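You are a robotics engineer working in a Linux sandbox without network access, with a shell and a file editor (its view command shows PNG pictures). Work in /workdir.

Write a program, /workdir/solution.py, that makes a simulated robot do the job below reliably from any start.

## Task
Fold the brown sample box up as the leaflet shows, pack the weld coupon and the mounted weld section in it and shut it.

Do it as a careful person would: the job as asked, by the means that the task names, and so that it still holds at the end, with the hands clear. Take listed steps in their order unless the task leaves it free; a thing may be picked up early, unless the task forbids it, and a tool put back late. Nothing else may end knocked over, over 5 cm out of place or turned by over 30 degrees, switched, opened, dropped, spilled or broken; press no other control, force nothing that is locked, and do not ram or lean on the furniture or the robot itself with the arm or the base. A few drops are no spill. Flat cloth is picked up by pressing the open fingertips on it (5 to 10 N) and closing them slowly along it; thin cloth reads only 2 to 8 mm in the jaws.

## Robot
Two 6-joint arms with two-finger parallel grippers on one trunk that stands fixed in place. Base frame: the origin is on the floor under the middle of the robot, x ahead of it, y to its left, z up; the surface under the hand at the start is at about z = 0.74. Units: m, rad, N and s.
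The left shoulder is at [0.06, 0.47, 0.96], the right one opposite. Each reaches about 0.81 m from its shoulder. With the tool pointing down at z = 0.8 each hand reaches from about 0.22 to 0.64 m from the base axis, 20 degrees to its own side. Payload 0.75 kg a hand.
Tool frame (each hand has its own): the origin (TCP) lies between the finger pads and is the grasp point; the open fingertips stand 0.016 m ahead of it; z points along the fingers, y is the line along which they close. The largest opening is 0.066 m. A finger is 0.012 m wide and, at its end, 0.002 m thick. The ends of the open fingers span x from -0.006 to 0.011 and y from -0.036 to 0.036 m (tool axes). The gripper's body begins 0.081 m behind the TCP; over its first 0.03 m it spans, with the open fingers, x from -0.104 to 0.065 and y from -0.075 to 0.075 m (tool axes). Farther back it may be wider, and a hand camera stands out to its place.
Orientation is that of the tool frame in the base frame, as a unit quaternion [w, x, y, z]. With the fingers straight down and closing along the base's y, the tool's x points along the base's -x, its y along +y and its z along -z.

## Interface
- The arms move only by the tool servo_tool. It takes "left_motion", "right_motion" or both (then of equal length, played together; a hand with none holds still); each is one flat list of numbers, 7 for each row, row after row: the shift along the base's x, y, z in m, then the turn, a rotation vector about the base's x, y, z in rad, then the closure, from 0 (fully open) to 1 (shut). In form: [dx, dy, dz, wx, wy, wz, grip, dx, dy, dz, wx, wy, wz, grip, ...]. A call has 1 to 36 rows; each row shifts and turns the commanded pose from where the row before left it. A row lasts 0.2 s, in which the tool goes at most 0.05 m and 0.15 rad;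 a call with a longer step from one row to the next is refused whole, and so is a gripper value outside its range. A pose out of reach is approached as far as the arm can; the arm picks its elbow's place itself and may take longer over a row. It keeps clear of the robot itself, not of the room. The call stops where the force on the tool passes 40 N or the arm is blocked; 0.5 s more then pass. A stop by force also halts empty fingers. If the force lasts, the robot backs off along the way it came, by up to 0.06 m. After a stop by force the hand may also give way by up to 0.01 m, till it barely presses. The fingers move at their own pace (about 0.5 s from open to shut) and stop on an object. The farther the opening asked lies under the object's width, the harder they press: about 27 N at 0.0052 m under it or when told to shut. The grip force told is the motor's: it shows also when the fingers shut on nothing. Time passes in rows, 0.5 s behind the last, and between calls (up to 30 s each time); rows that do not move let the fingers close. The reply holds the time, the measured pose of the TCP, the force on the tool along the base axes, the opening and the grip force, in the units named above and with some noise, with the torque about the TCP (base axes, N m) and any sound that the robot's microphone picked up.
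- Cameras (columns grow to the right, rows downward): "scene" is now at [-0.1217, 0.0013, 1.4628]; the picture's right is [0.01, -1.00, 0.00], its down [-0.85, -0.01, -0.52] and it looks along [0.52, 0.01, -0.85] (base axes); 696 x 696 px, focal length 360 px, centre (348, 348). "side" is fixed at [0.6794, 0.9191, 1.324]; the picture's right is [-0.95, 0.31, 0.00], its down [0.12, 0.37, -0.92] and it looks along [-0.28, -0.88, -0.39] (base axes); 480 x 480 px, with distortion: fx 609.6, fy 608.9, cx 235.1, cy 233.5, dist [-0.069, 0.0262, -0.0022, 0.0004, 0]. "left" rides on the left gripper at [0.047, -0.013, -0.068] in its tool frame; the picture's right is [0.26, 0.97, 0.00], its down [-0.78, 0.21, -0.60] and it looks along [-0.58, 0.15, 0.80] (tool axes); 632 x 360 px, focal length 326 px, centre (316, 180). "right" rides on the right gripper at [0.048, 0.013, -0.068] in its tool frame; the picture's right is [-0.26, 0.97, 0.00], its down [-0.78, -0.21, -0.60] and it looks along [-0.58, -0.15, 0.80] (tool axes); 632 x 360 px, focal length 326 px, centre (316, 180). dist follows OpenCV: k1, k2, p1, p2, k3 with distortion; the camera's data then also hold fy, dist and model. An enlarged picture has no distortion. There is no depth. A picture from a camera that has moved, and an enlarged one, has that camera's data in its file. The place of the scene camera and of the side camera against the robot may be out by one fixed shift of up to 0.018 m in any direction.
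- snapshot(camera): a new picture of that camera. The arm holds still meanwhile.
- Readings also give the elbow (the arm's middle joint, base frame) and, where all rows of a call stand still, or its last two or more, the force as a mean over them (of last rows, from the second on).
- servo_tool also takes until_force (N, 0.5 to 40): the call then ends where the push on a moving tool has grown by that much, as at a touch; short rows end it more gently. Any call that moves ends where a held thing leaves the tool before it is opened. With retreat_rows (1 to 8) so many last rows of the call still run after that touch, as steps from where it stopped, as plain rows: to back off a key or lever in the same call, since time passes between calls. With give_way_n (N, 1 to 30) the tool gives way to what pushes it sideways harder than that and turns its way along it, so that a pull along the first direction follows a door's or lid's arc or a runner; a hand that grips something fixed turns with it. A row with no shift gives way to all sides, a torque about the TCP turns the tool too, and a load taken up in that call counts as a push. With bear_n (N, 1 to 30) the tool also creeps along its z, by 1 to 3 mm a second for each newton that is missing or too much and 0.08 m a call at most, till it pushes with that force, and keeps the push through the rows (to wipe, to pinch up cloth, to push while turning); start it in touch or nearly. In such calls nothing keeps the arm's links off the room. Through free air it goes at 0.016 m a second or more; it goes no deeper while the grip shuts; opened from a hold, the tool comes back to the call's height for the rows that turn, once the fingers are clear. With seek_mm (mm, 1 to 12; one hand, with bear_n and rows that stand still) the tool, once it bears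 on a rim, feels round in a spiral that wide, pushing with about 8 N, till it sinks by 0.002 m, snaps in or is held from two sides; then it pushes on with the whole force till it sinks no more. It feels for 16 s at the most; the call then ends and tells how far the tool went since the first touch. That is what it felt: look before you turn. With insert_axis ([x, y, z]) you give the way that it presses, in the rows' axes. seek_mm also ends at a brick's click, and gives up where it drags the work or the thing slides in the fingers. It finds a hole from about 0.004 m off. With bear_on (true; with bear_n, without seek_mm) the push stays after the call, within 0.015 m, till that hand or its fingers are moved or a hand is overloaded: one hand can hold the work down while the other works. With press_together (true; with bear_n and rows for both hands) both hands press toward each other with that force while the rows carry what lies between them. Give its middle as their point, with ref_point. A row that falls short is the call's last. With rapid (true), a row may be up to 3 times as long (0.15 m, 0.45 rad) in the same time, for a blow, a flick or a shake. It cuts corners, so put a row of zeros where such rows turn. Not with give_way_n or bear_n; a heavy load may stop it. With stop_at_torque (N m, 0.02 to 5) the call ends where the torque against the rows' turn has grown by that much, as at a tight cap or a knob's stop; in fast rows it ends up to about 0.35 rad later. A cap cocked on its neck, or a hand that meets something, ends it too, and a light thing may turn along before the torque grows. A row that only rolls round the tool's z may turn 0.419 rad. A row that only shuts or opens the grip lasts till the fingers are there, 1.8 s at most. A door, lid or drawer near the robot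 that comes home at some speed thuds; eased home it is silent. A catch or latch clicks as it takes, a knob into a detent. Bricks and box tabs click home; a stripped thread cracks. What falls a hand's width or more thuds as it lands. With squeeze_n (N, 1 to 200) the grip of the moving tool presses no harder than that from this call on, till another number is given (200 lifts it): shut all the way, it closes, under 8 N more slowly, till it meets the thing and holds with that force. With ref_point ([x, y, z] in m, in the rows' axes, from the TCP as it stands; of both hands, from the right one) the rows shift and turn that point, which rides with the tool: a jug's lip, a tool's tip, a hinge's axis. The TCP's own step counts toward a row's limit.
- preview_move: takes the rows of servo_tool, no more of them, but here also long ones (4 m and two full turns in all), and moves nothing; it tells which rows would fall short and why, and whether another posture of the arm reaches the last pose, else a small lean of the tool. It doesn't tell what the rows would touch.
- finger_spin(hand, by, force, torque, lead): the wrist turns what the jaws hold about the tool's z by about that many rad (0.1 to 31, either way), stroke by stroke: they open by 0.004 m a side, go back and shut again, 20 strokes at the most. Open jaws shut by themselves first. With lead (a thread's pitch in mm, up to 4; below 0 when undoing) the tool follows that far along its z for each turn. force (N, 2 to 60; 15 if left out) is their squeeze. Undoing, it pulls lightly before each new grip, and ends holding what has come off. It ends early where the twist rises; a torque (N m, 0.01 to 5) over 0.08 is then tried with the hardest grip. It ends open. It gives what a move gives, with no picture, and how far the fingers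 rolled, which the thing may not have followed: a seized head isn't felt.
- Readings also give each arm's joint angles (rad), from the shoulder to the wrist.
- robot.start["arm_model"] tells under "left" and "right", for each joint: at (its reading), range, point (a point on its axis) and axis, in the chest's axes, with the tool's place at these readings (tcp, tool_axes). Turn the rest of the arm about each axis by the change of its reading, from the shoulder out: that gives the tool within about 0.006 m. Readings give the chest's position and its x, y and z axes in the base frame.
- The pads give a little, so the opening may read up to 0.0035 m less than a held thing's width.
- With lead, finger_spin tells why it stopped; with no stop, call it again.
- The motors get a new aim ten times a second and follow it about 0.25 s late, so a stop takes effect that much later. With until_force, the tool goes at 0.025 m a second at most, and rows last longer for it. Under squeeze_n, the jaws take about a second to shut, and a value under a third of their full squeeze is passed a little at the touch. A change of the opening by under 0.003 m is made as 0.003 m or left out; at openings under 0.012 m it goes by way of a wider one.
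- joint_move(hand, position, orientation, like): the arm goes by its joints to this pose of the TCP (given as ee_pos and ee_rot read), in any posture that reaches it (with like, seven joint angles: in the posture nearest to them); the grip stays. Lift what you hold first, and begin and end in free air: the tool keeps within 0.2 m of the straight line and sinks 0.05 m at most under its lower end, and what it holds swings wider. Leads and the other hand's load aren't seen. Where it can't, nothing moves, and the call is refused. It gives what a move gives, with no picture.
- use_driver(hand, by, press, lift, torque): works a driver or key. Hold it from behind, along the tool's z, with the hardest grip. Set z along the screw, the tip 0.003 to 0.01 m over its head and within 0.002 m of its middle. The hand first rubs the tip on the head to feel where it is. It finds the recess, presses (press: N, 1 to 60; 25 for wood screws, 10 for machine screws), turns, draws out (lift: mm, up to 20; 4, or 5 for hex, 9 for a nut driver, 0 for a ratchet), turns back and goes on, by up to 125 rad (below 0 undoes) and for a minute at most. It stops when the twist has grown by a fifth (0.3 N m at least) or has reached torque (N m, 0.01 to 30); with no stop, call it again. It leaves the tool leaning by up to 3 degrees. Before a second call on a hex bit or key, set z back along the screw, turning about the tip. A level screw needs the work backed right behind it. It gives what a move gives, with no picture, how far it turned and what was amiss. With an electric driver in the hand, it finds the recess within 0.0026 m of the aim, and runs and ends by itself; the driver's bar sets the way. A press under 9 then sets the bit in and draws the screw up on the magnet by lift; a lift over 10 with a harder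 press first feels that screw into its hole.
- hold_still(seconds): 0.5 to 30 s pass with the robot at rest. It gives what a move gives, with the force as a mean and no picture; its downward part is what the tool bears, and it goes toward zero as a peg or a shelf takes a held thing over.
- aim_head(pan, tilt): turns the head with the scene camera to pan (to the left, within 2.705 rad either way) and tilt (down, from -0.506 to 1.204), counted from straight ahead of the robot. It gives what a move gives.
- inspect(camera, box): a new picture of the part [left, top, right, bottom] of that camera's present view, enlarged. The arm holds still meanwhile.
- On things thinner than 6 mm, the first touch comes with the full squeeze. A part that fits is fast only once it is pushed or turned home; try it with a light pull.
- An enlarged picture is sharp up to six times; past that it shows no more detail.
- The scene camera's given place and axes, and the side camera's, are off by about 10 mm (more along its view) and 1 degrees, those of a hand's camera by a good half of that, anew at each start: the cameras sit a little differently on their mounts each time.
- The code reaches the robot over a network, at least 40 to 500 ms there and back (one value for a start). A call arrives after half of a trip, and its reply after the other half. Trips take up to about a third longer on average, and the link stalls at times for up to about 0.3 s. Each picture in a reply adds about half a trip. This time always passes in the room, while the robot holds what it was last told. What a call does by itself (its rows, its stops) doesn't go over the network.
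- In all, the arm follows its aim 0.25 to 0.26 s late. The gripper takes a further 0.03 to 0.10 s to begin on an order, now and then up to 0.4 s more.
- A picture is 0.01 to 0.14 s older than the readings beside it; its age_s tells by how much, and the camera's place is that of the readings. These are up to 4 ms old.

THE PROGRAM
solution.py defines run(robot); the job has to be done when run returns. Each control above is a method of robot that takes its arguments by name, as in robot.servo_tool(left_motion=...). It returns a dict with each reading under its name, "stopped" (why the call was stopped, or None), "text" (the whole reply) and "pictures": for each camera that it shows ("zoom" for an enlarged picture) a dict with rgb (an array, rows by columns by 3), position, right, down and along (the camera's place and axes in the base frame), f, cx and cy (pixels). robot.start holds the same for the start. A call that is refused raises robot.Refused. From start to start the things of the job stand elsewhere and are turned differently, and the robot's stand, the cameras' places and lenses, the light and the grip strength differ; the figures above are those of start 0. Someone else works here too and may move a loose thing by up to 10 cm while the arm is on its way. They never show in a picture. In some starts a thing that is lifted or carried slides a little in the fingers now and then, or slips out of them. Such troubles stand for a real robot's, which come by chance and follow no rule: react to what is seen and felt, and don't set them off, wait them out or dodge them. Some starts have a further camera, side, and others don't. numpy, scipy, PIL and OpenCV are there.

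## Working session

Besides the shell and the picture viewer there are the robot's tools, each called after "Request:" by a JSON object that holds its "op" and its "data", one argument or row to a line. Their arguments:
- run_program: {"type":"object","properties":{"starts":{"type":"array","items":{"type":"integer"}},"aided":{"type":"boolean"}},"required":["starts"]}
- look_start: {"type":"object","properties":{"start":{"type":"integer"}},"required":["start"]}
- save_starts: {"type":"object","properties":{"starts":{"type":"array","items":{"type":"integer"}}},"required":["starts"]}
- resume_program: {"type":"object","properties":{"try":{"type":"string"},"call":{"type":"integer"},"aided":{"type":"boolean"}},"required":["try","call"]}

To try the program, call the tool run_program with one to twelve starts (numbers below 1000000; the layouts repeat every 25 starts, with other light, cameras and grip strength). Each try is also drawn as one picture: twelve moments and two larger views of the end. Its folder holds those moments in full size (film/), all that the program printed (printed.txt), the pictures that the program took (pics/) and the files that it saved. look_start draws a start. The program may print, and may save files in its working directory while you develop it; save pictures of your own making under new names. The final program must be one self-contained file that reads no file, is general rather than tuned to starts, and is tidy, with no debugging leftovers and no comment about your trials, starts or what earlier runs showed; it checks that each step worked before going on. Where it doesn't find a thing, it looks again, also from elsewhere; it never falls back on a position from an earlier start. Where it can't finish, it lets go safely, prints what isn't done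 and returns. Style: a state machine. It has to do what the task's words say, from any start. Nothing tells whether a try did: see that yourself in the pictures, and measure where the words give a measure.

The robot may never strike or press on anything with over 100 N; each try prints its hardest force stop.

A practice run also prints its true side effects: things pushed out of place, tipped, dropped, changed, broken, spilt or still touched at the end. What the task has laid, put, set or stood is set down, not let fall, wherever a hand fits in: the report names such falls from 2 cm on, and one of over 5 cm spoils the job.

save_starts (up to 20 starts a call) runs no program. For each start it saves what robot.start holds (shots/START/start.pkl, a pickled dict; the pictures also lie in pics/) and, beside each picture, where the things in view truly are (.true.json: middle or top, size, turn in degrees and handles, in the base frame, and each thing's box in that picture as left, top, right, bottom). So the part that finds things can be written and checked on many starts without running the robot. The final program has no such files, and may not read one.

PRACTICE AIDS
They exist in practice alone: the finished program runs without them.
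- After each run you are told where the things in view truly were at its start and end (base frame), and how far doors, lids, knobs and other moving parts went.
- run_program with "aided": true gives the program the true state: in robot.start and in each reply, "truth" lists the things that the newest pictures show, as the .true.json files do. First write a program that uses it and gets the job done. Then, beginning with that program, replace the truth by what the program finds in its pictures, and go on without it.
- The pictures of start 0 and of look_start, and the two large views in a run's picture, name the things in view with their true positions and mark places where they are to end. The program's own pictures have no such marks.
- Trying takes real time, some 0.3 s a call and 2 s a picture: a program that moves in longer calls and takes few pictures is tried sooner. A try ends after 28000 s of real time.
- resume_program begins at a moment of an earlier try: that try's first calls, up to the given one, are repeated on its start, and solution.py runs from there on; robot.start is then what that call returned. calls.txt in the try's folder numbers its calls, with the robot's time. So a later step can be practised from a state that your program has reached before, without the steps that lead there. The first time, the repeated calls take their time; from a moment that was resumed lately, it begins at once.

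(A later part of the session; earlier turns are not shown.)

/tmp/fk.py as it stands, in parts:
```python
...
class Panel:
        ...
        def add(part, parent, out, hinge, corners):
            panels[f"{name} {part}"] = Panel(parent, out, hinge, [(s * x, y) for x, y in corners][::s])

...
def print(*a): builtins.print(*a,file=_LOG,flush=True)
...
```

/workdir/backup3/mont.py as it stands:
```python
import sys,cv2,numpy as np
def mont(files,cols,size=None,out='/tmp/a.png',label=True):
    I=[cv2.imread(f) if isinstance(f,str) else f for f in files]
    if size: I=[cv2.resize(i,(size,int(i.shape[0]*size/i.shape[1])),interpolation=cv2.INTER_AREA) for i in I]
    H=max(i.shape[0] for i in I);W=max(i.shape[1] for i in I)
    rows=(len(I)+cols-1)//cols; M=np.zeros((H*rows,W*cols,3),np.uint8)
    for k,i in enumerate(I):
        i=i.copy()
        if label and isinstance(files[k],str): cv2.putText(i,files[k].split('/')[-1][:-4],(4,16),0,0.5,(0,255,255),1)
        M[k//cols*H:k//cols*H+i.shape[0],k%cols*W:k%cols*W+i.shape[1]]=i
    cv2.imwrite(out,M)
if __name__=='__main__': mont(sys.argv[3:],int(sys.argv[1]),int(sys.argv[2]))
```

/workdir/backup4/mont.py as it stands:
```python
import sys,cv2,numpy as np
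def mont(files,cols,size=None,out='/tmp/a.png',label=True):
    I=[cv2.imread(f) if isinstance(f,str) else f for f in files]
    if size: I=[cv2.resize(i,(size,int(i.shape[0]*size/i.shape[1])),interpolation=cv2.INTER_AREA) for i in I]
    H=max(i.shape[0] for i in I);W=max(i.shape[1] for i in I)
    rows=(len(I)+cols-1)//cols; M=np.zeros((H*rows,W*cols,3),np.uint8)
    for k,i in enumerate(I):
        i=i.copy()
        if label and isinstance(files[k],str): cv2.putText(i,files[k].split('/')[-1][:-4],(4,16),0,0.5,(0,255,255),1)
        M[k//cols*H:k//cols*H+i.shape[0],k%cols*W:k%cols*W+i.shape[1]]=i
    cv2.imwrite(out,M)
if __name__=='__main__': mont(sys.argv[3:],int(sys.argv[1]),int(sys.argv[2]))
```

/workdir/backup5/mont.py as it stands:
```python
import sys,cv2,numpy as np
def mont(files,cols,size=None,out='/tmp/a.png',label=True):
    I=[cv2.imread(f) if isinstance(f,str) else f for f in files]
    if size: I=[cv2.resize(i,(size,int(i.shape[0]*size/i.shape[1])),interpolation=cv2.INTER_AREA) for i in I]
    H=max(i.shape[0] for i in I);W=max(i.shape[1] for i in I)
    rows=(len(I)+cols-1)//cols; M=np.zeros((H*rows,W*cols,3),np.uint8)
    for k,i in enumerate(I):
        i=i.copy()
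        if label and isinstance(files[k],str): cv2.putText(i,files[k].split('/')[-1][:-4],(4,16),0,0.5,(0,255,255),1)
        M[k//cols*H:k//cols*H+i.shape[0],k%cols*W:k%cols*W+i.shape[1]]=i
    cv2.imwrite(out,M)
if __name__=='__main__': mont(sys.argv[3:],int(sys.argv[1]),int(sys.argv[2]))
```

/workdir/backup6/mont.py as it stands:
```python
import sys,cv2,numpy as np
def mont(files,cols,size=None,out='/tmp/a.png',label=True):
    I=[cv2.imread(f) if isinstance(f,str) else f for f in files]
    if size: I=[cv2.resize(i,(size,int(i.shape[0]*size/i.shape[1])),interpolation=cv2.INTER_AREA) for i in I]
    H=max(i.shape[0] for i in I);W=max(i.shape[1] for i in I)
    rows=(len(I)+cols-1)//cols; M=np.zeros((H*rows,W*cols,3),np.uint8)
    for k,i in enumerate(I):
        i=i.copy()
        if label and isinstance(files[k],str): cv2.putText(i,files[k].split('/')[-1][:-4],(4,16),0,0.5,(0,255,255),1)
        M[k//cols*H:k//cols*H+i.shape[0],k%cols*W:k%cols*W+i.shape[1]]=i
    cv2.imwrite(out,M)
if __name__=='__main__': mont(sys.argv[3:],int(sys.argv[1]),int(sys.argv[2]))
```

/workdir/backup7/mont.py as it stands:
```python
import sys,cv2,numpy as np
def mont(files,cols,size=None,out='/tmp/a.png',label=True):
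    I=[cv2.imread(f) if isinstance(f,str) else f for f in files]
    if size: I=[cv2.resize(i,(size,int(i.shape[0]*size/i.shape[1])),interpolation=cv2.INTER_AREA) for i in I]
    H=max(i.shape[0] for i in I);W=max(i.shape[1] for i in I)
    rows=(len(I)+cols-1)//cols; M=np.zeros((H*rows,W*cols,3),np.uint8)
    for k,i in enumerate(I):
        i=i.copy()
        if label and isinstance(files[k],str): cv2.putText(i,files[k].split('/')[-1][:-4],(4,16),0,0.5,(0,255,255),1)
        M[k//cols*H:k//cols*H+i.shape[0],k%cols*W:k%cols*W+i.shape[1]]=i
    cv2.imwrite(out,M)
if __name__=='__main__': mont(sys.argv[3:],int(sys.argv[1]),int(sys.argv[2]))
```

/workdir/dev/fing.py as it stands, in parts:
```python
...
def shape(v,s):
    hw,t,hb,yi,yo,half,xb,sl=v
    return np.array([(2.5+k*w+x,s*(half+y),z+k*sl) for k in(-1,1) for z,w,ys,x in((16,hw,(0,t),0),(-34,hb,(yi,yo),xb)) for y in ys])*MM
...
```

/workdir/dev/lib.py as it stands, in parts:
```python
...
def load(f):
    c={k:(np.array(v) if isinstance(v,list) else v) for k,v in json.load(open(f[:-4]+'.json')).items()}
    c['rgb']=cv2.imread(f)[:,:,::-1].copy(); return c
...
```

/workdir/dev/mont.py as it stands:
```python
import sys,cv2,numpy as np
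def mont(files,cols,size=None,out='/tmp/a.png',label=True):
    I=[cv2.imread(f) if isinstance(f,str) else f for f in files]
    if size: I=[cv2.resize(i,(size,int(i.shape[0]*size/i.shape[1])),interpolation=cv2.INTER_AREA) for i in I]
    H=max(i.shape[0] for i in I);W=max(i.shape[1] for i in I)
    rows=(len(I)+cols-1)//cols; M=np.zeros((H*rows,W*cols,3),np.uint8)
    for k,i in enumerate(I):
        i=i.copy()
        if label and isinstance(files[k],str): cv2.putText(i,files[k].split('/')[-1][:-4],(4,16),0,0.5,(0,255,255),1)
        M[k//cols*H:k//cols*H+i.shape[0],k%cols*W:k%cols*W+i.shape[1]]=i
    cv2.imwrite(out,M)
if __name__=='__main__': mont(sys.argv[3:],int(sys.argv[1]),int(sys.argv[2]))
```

```bash
cd /workdir/runs/067_start200/pics; python3 /workdir/dev/mont.py 3 520 537_zoom.png 549_zoom.png 568_zoom.png 590_zoom.png 632_zoom.png 643_zoom.png 663_zoom.png 705_zoom.png 726_zoom.png; sed -n 498,545p ../calls.txt | awk '{printf "%s:%s:%s ", $1,$2,substr($4,1,4)}'; echo; sed -n 608,652p ../calls.txt | awk '{printf "%s:%s:%s ", $1,$2,substr($4,1,4)}'; echo; awk '$1>=521 && $1<=541' /workdir/runs/068_start200/out.txt | cut -c1-170
```

```text
498:1075.5:insp 499:1085.5:serv 500:1086.3:serv 501:1086.5:insp 502:1088.4:serv 503:1089.6:serv 504:1090.7:serv 505:1091.8:serv 506:1093.3:serv 507:1095.0:serv 508:1097.0:serv 509:1101.1:serv 510:1103.0:serv 511:1104.7:serv 512:1106.2:serv 513:1114.2:serv 514:1115.0:serv 515:1115.2:insp 516:1115.8:insp 517:1128.4:serv 518:1129.7:serv 519:1129.8:insp 520:1131.7:serv 521:1132.8:serv 522:1134.1:serv 523:1135.2:serv 524:1136.2:serv 525:1137.3:serv 526:1138.8:serv 527:1140.5:serv 528:1142.2:serv 529:1145.3:serv 530:1147.2:serv 531:1148.9:serv 532:1150.4:serv 533:1158.3:serv 534:1159.6:serv 535:1161.5:serv 536:1161.7:insp 537:1162.3:insp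 538:1166.5:insp 539:1176.3:serv 540:1178.0:serv 541:1178.1:insp 542:1180.0:serv 543:1181.3:serv 544:1182.3:serv 545:1183.4:serv 
608:1317.8:insp 609:1330.8:serv 610:1332.1:serv 611:1332.2:insp 612:1334.1:serv 613:1335.2:serv 614:1336.5:serv 615:1337.5:serv 616:1338.6:serv 617:1340.1:serv 618:1341.8:serv 619:1343.5:serv 620:1346.6:serv 621:1348.3:serv 622:1350.0:serv 623:1351.4:serv 624:1359.4:serv 625:1360.7:serv 626:1362.5:serv 627:1362.7:insp 628:1363.3:insp 629:1374.9:serv 630:1376.6:serv 631:1376.8:insp 632:1378.6:serv 633:1379.7:serv 634:1381.0:serv 635:1382.1:serv 636:1383.2:serv 637:1384.6:serv 638:1386.3:serv 639:1387.4:serv 640:1389.5:serv 641:1392.6:serv 642:1394.1:serv 643:1395.8:serv 644:1397.3:serv 645:1405.2:serv 646:1406.9:serv 647:1407.0:insp 648:1407.6:insp 649:1419.4:serv 650:1421.1:serv 651:1421.2:insp 652:1423.1:serv 
522 travel l[108 112 127] e[-1 -1 -1] F[-4 7 0] w33 | r[-44 -67 131] e[1 -47 27] F[-5 -4 0]  
523 travel l[108 112 127] e[-1 -1 -1] F[-4 6 -1] w33 | r[-46 -21 103] e[-1 -1 -1] F[-5 -4 0]  
525 touch r[-45 -21 12] e[0 -1 -1] F[0 0 2]  
526 touch r[-46 -20 5] e[-1 0 -1] F[-2 -3 1]  
527 touch r[-45 -19 4] e[0 1 1] F[-4 -2 5] bw=0.0 
528 touch r[-45 -19 4] e[0 1 4] F[-6 -5 10] box=(410,-4,17.0,0) 
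529 press r[-44 -19 4] e[1 1 0] F[1 1 18] box=(410,-3,17.0,0) 
530 pinch l[109 114 27] e[-1 1 -1] F[-1 1 2] w33  
531 settle l[109 115 25] e[-1 2 -3] F[-5 7 1] w33  
532 pinch l[110 114 25] e[0 1 -3] F[-2 5 1] Rbe=-26.6 
533 perform l[74 46 26] e[-5 5 -2] F[-2 4 -2] w4 Rs=88.3 Rbe=146.9 box=(411,-5,17.0,0) 
534 perform  box=(412,-5,16.0,0) 
535 perform l[55 80 27] e[2 1 -2] F[-4 6 1] w33 Rbe=85.8 box=(411,-4,17.0,0) 
536 let_go l[55 79 49] e[0 -1 2] F[2 -5 -3] w33 | r[-45 -21 21] e[-2 -1 -3] F[1 1 -3] box=(410,-5,17.0,0) 
537 leave l[53 80 123] e[-2 0 3] F[0 0 -4] w33 | r[-44 -19 119] e[-1 1 -1] F[-1 0 -4]  
538 travel l[-12 448 276] e[-2 0 2] F[3 -1 2] w33 | r[-216 -343 270] e[35 15 -4] F[4 0 1]  
539 travel l[-12 448 275] e[-2 0 1] F[3 -1 2] w33 | r[-252 -358 273] e[0 0 -1] F[4 0 0]  
```

View /tmp/a.png

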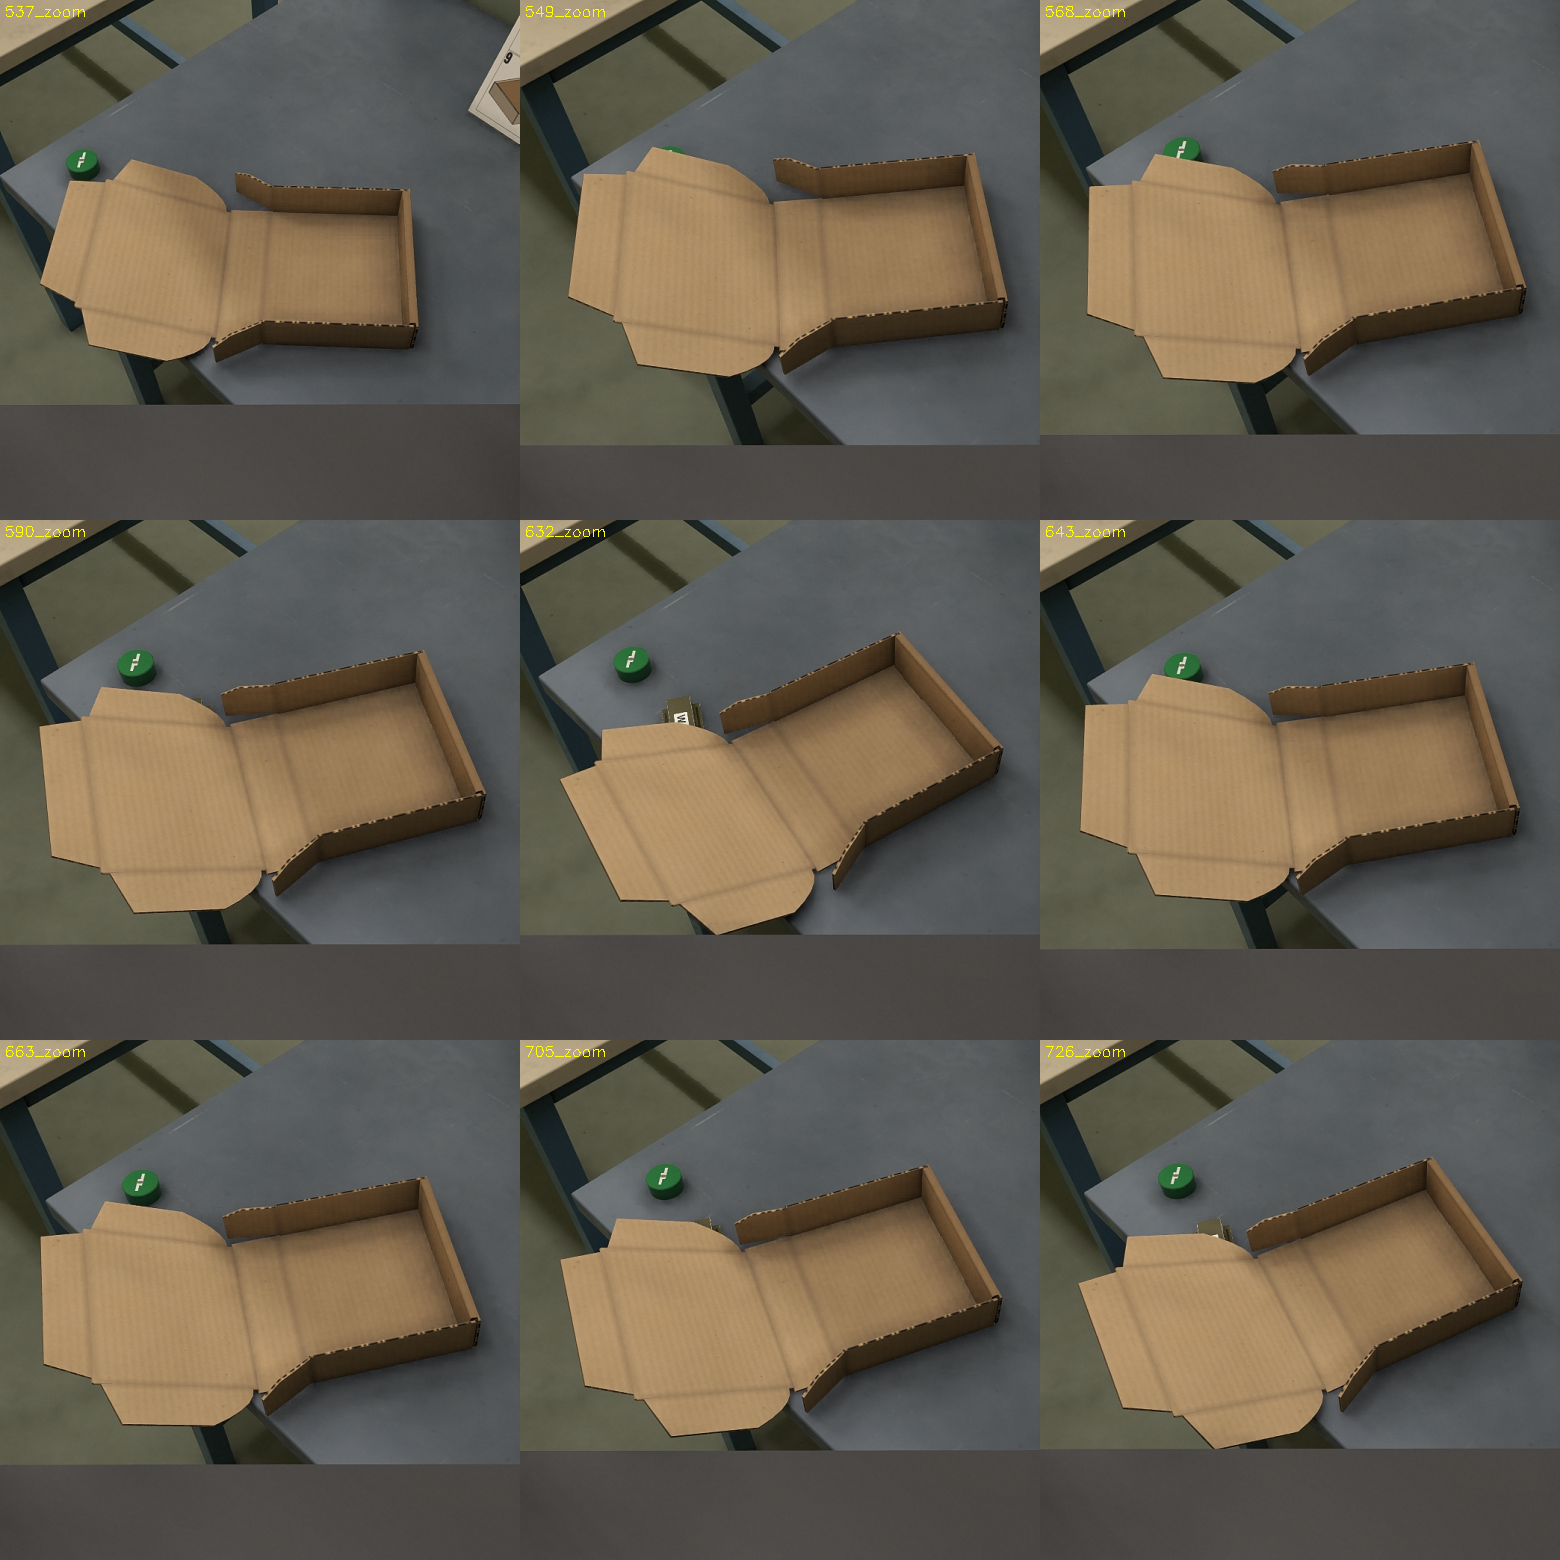

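```bash
cd /workdir/runs/067_start200/pics; ls *zoom.png | tr '\n' ' ' | sed 's/_zoom.png//g' | cut -c1-330; echo; python3 - <<'E'
import glob,json,cv2,numpy as np
fs=sorted(glob.glob('*_zoom.png'))
out=[]
prev=None
for f in fs:
    n=int(f[:3])
    if 100<n<560:
        j=json.load(open(f[:-4]+'.json')); out.append((f,round(j.get('f',j.get('fx',0)))))
print(out[:6])
f0=min(x for _,x in out)
w=[f for f,x in out if abs(x-f0)<3]
# first of each pair
sel=[f for i,f in enumerate(w) if (f'{int(f[:3])+1:03d}_zoom.png' in fs)]
print(sel)
tiles=[]
for f in sel[-20:]:
    im=cv2.imread(f); h,wd=im.shape[:2]
    c=im[int(h*.27):int(h*.68),int(wd*.2):int(wd*.85)]; c=cv2.resize(c,(390,246)); cv2.putText(c,f[:3],(3,16),0,.6,(0,255,255),2); tiles.append(c)
while len(tiles)%4: tiles.append(tiles[0]*0)
cv2.imwrite('/tmp/a.png',np.vstack([np.hstack(tiles[i:i+4]) for i in range(0,len(tiles),4)]))
E
```

```text
005 006 007 008 009 078 079 081 082 083 084 086 089 110 111 112 115 134 135 136 139 153 154 157 170 171 174 187 188 190 217 218 221 233 234 237 252 253 255 291 292 295 311 312 313 316 323 324 328 336 337 339 377 378 382 389 390 391 394 410 411 414 421 422 423 425 443 444 446 453 454 457 498 499 502 536 537 538 540 548 549 550 55

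[('110_zoom.png', 466), ('111_zoom.png', 1001), ('112_zoom.png', 3865), ('115_zoom.png', 466), ('134_zoom.png', 466), ('135_zoom.png', 1001)]
['110_zoom.png', '134_zoom.png', '153_zoom.png', '170_zoom.png', '187_zoom.png', '217_zoom.png', '233_zoom.png', '252_zoom.png', '291_zoom.png', '311_zoom.png', '323_zoom.png', '336_zoom.png', '377_zoom.png', '389_zoom.png', '410_zoom.png', '421_zoom.png', '443_zoom.png', '453_zoom.png', '498_zoom.png', '536_zoom.png', '548_zoom.png']
```

View /tmp/a.png

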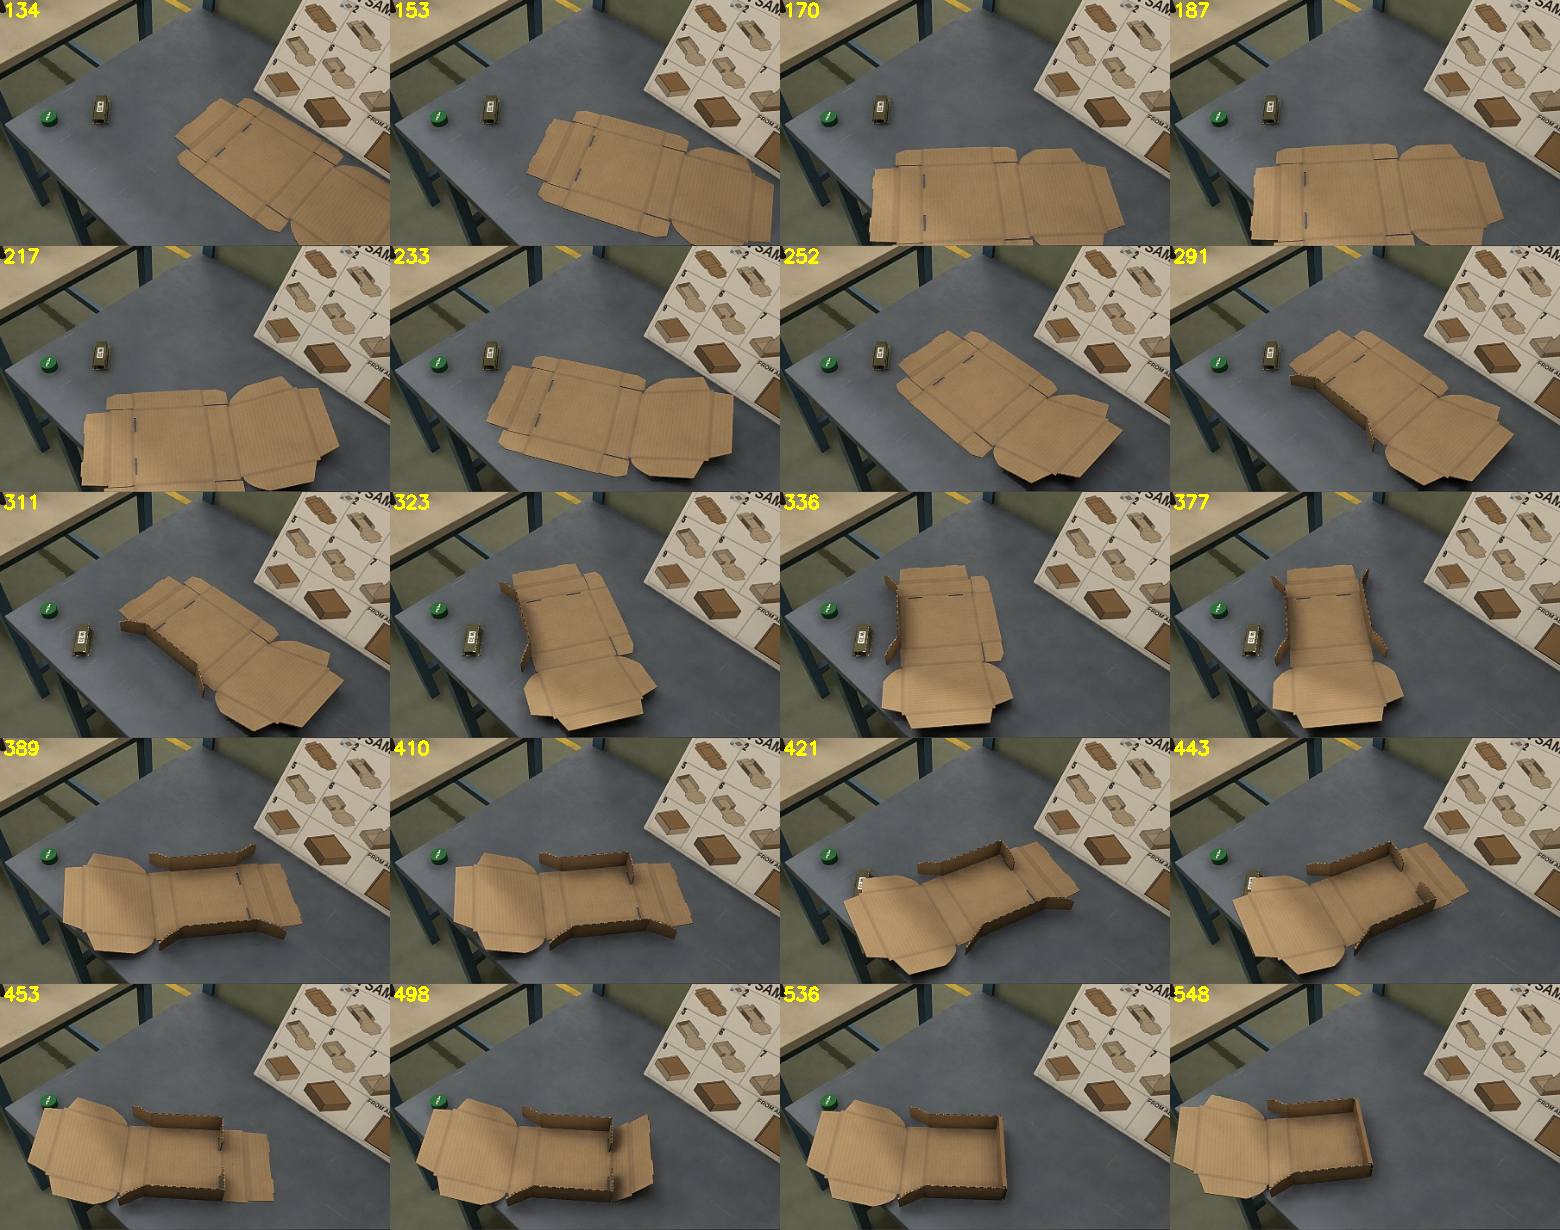

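```bash
cd /workdir/runs; sed -n 343,462p 067_start211/calls.txt | awk '{printf "%s:%.1f%s ", $1,$2-p,($4=="servo_tool"?"":"("substr($4,1,4)")"); p=$2}'; echo; echo; awk '$1>=458 && $1<=490' 061_start145/out.txt | cut -c1-170; grep -h -o "heard.*" 06[1-8]*/out.txt | sort | uniq -c
```

```text
343:678.7(insp) 344:1.7 345:1.0 346:1.1 347:1.0 348:1.0 349:1.3 350:1.2 351:1.6 352:0.9 353:2.0 354:1.4 355:1.3 356:1.4 357:1.4 358:1.3 359:1.4 360:1.4 361:1.3 362:1.4 363:2.5 364:2.2 365:2.0 366:1.6 367:2.1 368:1.6 369:2.1 370:1.5 371:2.1 372:1.6 373:3.6 374:1.7 375:1.4 376:7.6 377:0.1(insp) 378:0.4(insp) 379:8.6 380:0.0(insp) 381:1.7 382:1.1 383:1.0 384:1.4 385:1.1 386:1.6 387:1.2 388:5.0 389:0.0(insp) 390:0.2(insp) 391:7.2 392:0.3(insp) 393:1.7 394:1.0 395:1.2 396:1.0 397:1.3 398:1.2 399:1.6 400:1.1 401:4.4 402:0.2(insp) 403:0.2(insp) 404:7.3 405:0.0(insp) 406:1.7 407:0.9 408:1.2 409:1.0 410:1.3 411:1.2 412:1.6 413:1.1 414:4.6 415:1.8 416:0.0(insp) 417:0.3(insp) 418:12.0 419:0.0(insp) 420:1.7 421:1.0 422:1.6 423:2.5 424:1.2 425:1.4 426:3.9 427:0.1(insp) 428:0.4(insp) 429:11.3 430:1.1 431:0.1(insp) 432:1.6 433:1.2 434:1.0 435:0.9 436:1.0 437:1.3 438:1.6 439:1.6 440:7.4 441:4.5(hold) 442:4.0 443:1.5 444:1.4 445:7.8 446:1.2 447:0.0(insp) 448:0.5(insp) 449:15.5 450:0.1(insp) 451:1.6 452:1.2 453:1.6 454:7.2 455:0.9 456:1.4 457:1.4 458:4.6 459:0.0(insp) 460:0.7(insp) 461:11.3 462:1.6 

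458 perform r[-2 -64 63] e[-2 4 1] F[-1 -5 4] w56 fw=88.9 wt=51.6 iw=9.7 
459 perform r[-2 -59 55] e[-2 -2 -3] F[-3 -6 5] w56 Rfe=92.8 fw=90.6 wt=68.1 iw=13.5 
460 perform r[-1 -55 42] e[-1 -4 -3] F[-1 -3 6] w56 Rs=90.3 wt=96.4 
461 perform r[-1 -38 39] e[-1 -2 -1] F[-1 -5 6] w36 Rfe=89.6 fw=89.0 iw=15.1 box=(351,-92,-15.0,0) 
462 perform r[0 -38 26] e[0 -2 -2] F[1 -1 9] w33 fw=90.4 wt=98.6 iw=33.8 
463 perform r[-2 -70 2] e[-2 1 -4] F[1 4 11] w30 | l[5 49 2] e[5 -1 -1] F[2 -3 15] iw=57.9 
464 perform r[-2 -77 4] e[-2 1 -2] F[1 5 -1] w8 wt=70.3 iw=109.8 box=(351,-92,-14.0,0) 
465 perform r[-2 -75 3] e[-2 3 -3] F[3 10 -1] w14 iw=108.7 
466 perform r[-3 -80 3] e[-3 -2 -3] F[-5 -9 4] w9 wt=72.9 iw=107.3 box=(349,-93,-14.0,0) 
467 perform r[-4 -77 2] e[-4 1 -4] F[3 11 -1] w13 iw=106.1 box=(348,-93,-14.0,0) 
468 perform r[0 -80 6] e[0 -2 0] F[-5 -13 8] w10 bw=1.2 wt=75.2 iw=105.0 box=(350,-93,-13.0,1) 
469 perform r[-2 -77 2] e[-2 1 -4] F[3 10 -8] w14 bw=0.0 Rs=89.3 fw=89.5 box=(348,-93,-13.0,0) 
470 perform r[0 -80 7] e[0 -2 1] F[-6 -16 10] w11 bw=1.3 fw=90.6 wt=77.1 iw=103.2 box=(350,-93,-13.0,1) 
471 perform r[-1 -77 2] e[-1 1 -4] F[5 11 -6] w14 bw=0.0 fw=89.5 box=(349,-93,-13.0,0) 
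472 perform r[1 -80 6] e[1 -2 0] F[-5 -16 11] w11 bw=1.0 fw=90.6 wt=78.5 iw=101.8 box=(350,-92,-13.0,1) 
473 perform r[0 -78 4] e[0 0 -2] F[3 3 -2] w60 fw=89.5 iw=100.5 box=(350,-92,-13.0,0) 
474 let_go l[4 49 19] e[1 -1 -2] F[6 -4 -3] | r[-1 -80 20] e[-1 -2 -3] F[0 1 -4] w60 bw=-0.0 
475 leave r[0 -79 118] e[0 -1 -2] F[-1 0 -2] w60 | l[5 48 118] e[2 -2 -2] F[0 -1 -3]  
476 travel r[10 -337 272] e[1 2 -2] F[2 2 1] w60 | l[-207 472 270] e[2 -2 -4] F[3 0 1]  
477 home l[-208 471 272] e[1 -3 -2] F[1 -1 1]  
480 travel r[-1 -59 142] e[-1 -1 -4] F[1 0 2]  
482 touch r[0 -56 51] e[0 2 -3] F[-2 -2 4] lid=21.1 box=(351,-92,-13.0,0) 
483 settle r[1 -56 52] e[1 2 -2] F[1 2 -1] wt=79.7 iw=99.3 box=(351,-91,-13.0,0) 
484 touch r[2 -56 51] e[2 2 3] F[1 1 3]  
485 touch r[2 -55 51] e[2 3 6] F[-2 -1 8] wt=81.1 iw=97.9 heard: click, click
486 press r[2 -57 50] e[2 1 -1] F[2 4 18] bw=-1.6 wt=85.2 iw=93.9 box=(351,-92,-13.0,2) 
487 press r[2 -59 49] e[2 -1 -2] F[1 3 25] wt=91.7 iw=87.4 box=(350,-92,-13.0,3) 
488 let_go r[3 -67 62] e[1 0 -3] F[2 2 -5] box=(349,-95,-12.0,0) 
489 leave r[2 -68 119] e[0 -1 -1] F[1 1 -4]  
490 travel r[-5 -338 271] e[0 2 -3] F[1 0 -4]  
     42 heard: click, click
```

```bash
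cd /workdir/runs; awk '$1>=374 && $1<=403' 068_start211/out.txt | cut -c1-170; python3 - <<'E'
import cv2,numpy as np
t=[]
for n,(x0,y0) in (('423',(.55,.2)),('435',(.62,.15)),('463',(.62,.15)),('496',(.62,.2))):
    im=cv2.imread(f'/workdir/runs/067_start211/pics/{n}_zoom.png'); h=im.shape[0]
    c=im[int(y0*h):int((y0+.42)*h),int(x0*h):int((x0+.38)*h)]; t.append(cv2.resize(c,(380,420),interpolation=cv2.INTER_CUBIC))
cv2.imwrite('/tmp/a.png',np.hstack(t))
E
```

```text
374 touch l[-3 50 9] e[-3 0 -2] F[-6 1 2]  
375 settle l[1 49 11] e[1 -1 -1] F[1 0 0]  
376 touch l[2 50 7] e[2 0 1] F[-7 0 2]  
377 touch l[2 50 4] e[2 0 1] F[-7 -1 2]  
378 touch l[3 50 4] e[3 0 4] F[-8 0 4] lid=20.5 box=(419,30,-33.0,0) 
379 press l[3 50 4] e[3 0 0] F[-3 -1 21]  
380 press l[3 50 4] e[3 0 0] F[1 0 25]  
381 perform r[3 -175 57] e[3 -1 1] F[0 1 2] w56  
382 settle r[1 -176 55] e[1 -1 -1] F[-1 0 3] w56  
383 perform r[1 -81 81] e[1 2 1] F[1 -8 0] w56 iw=6.3 wt=7.0 fw=89.3 Lfe=89.6 
384 perform r[1 -72 73] e[1 6 7] F[0 -9 8] w55 iw=10.8 wt=14.6 fw=90.6 
385 perform r[1 -64 62] e[1 4 0] F[0 -9 7] w55 wt=48.0 
386 perform r[1 -59 53] e[1 -2 -5] F[-1 -10 7] w55 wt=74.2 
387 perform r[0 -76 67] e[0 2 1] F[0 8 -2] w56 iw=3.1 wt=44.6 fw=81.7 
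388 perform r[-1 -68 62] e[-1 0 0] F[0 -8 4] w56 wt=49.8 fw=89.6 
389 perform r[0 -62 55] e[0 -5 -3] F[0 -11 4] w55 iw=5.9 wt=70.8 fw=90.6 
390 perform r[0 -54 43] e[0 -3 -2] F[0 -8 8] w56 iw=11.0 Rfe=90.9 wt=97.5 Ls=90.0 
391 perform r[0 -35 37] e[0 1 -3] F[-1 -9 7] w35 iw=14.5 wt=98.6 
392 perform r[-1 -39 23] e[-1 -2 -5] F[0 2 5] w33 iw=40.4 
393 perform r[-1 -69 2] e[-1 2 -4] F[1 9 11] w30 | l[3 50 4] e[3 0 0] F[-1 0 20] iw=59.3 Rfe=89.6 wt=97.4 
394 perform r[-1 -77 3] e[-1 1 -3] F[-1 11 0] w8 iw=109.1 wt=71.0 box=(419,29,-33.0,0) 
395 perform r[-1 -78 3] e[-1 0 -3] F[-1 14 0] w13 wt=69.8 box=(417,27,-32.0,0) 
396 perform r[0 -82 3] e[0 -4 -3] F[-1 -17 3] w9 iw=103.4 wt=76.9 box=(417,26,-32.0,0) 
397 perform r[0 -80 3] e[0 -2 -3] F[1 16 0] w13 wt=75.0 fw=89.5 box=(416,25,-32.0,0) 
398 perform r[2 -79 8] e[2 -1 2] F[-1 -19 6] w10 iw=99.9 wt=80.5 fw=90.6 bw=2.0 box=(419,27,-32.0,2) heard: click, click
399 perform r[2 -78 5] e[2 0 -1] F[0 4 -2] w60 iw=98.6 fw=89.5 bw=0.1 box=(420,28,-32.0,0) 
400 let_go l[2 48 19] e[-2 0 -5] F[4 -1 -4] | r[5 -78 26] e[3 0 0] F[0 0 -4] w60 box=(419,28,-32.0,0) 
401 leave r[5 -78 118] e[2 0 -2] F[0 1 -3] w60 | l[2 51 117] e[-2 2 -3] F[0 0 -2]  
402 travel r[114 -465 274] e[1 1 0] F[2 4 1] w60 | l[-341 244 272] e[-1 0 -2] F[3 0 1]  
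403 travel r[113 -467 274] e[1 -1 0] F[3 3 2] w60 | l[-341 244 272] e[-1 0 -2] F[3 1 0]  
```

View /tmp/a.png

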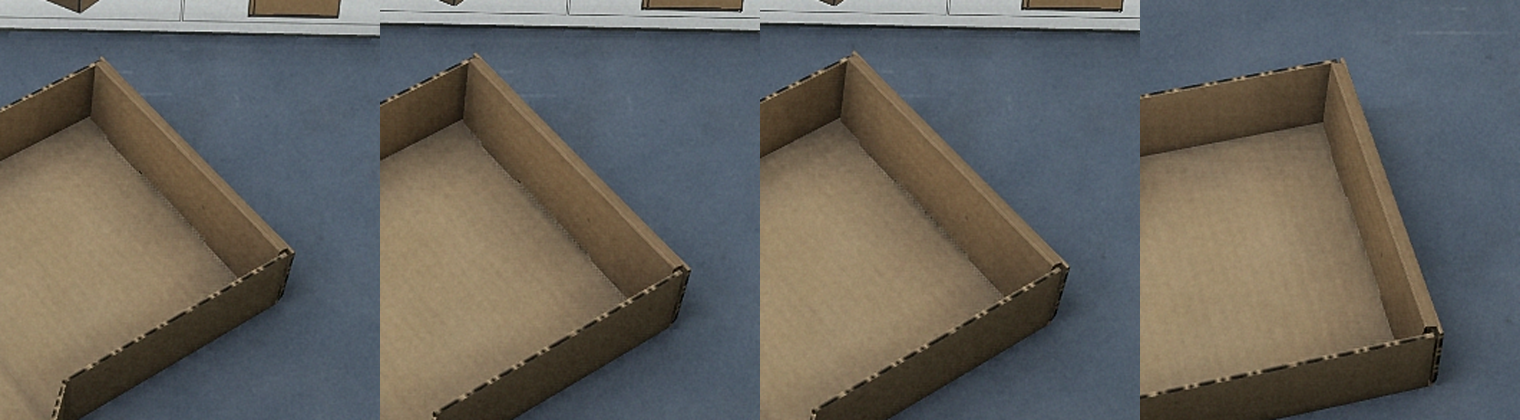

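```bash
cd /workdir/dev; cat ed.py | head -30
python3 - <<'E'
import pickle
with open('/workdir/runs/068_start211/log.pkl','rb') as f:
    seen=set()
    while True:
        try: d=pickle.load(f)
        except EOFError: break
        if d['call'] not in seen: seen.add(d['call']); print(d['call'],[k for k in d if not k.startswith(('left','right'))],repr(d.get('text',''))[-160:])
E
cd /workdir/runs; for d in 06[1-8]_*; do [ -f $d/out.txt ] && awk '/RollFront/{on=1} on&&/ w(8|9|1[0-9]) /&&match($0,/wt=[0-9.]+/){s=s" "substr($0,RSTART+3,RLENGTH-3)} on&&/lick/{print s; exit}' $d/out.txt; done | paste -sd'|' | cut -c1-1500
```

```text
def edit(f,*pairs):
    s=open('/workdir/dev/'+f).read()
    for a,b in pairs:
        assert a in s,(f,a); s=s.replace(a,b,1)
    open('/workdir/dev/'+f,'w').write(s)
def between(f,a,b,new):
    s=open('/workdir/dev/'+f).read(); i=s.index(a); j=s.index(b,i) if b else len(s)
    open('/workdir/dev/'+f,'w').write(s[:i]+new+s[j:])
start ['stopped', 'text', 'time_s', 'chest position', 'chest axes', 'head pan, tilt', 'truth', 'arm_model', 'call', 'tag', 'pics'] ow: [0.143, -0.3179, 1.212]\nchest position: [-0.0, 0.0, 0.96]\nchest axes: [[1.0, 0.0, 0.0], [0.0, 1.0, 0.0], [0.0, 0.0, 1.0]]\nhead pan, tilt: [0.394, 0.813]'
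servo_tool ['stopped', 'text', 'time_s', 'chest position', 'chest axes', 'head pan, tilt', 'truth', 'call', 'tag', 'pics'] ool's z of: [2.967, -2.967]\nchest position: [-0.0, 0.0, 0.96]\nchest axes: [[1.0, 0.0, 0.0], [0.0, 1.0, 0.0], [0.0, 0.0, 1.0]]\nhead pan, tilt: [0.394, 0.813]"
aim_head ['stopped', 'text', 'time_s', 'chest position', 'chest axes', 'head pan, tilt', 'truth', 'call', 'tag', 'pics']  [-0.0212, -0.4891, 1.2539]\nchest position: [-0.0, 0.0, 0.96]\nchest axes: [[1.0, 0.0, 0.0], [0.0, 1.0, 0.0], [0.0, 0.0, 1.0]]\nhead pan, tilt: [0.002, 0.951]'
snapshot ['stopped', 'text', 'taken', 'truth', 'call', 'tag', 'pics'] 'taken'
inspect ['stopped', 'text', '1.44 times; it has an f, cx and cy of its own', 'truth', 'call', 'tag', 'pics'] '1.44 times; it has an f, cx and cy of its own'
hold_still ['stopped', 'text', 'time_s', 'chest position', 'chest axes', 'head pan, tilt', 'truth', 'call', 'tag', 'pics'] : [-0.022, -0.4889, 1.2538]\nchest position: [-0.0, 0.0, 0.96]\nchest axes: [[1.0, 0.0, 0.0], [0.0, 1.0, 0.0], [0.0, 0.0, 1.0]]\nhead pan, tilt: [0.002, 0.951]'
 70.7 72.0 75.2 73.6 80.8| 70.3 72.6 77.1 75.3 80.9| 70.7 73.4 72.3 79.2 76.6 81.2| 70.3 68.9 72.0 70.7 71.7 70.6 80.4| 70.8 68.6 79.9| 71.0 72.0 77.9 80.5| 70.5 68.6 77.4 75.8 81.5| 70.9 69.6 79.5| 70.9 79.6| 71.0 70.1 79.7| 70.3 73.4 77.8 74.8 81.4| 70.3 72.9 75.2 77.1 78.5| 70.9 68.6 69.7 71.1 70.1 80.1| 70.3 72.2 80.4| 70.6 74.7 80.8| 70.8 73.1 80.4| 70.5 71.6 72.7 71.8 80.5| 80.8 71.0 77.7 80.2| 70.5 76.8 80.7| 70.9 79.4| 78.5 70.8 73.2 79.3| 70.5 68.5 73.4 72.3 79.7| 70.9 79.5| 80.4 69.7 78.4 77.3 80.6| 71.0 77.4 79.3 81.2| 70.5 71.6 75.7 74.6 80.6| 70.7 69.8 80.9| 70.5 67.7 79.9| 70.4 80.6| 70.7 69.8 78.2 75.1 81.8| 70.5 67.6 73.2 72.2 80.9| 70.7 68.7 80.2| 70.2 73.7 76.9 75.9 79.2| 70.9 68.3 77.1 74.9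 80.4| 70.8 78.4 80.2| 70.3 67.9 76.4 73.7 82.1| 78.0 70.0 72.0 78.2 80.3| 70.6 78.8 77.7 80.5| 70.2 68.4 73.1 80.5| 70.4 71.5 72.5 76.8 75.2 80.4| 70.3 72.5 77.8 76.7 80.4| 71.0 69.8 76.9 75.0 80.5
```

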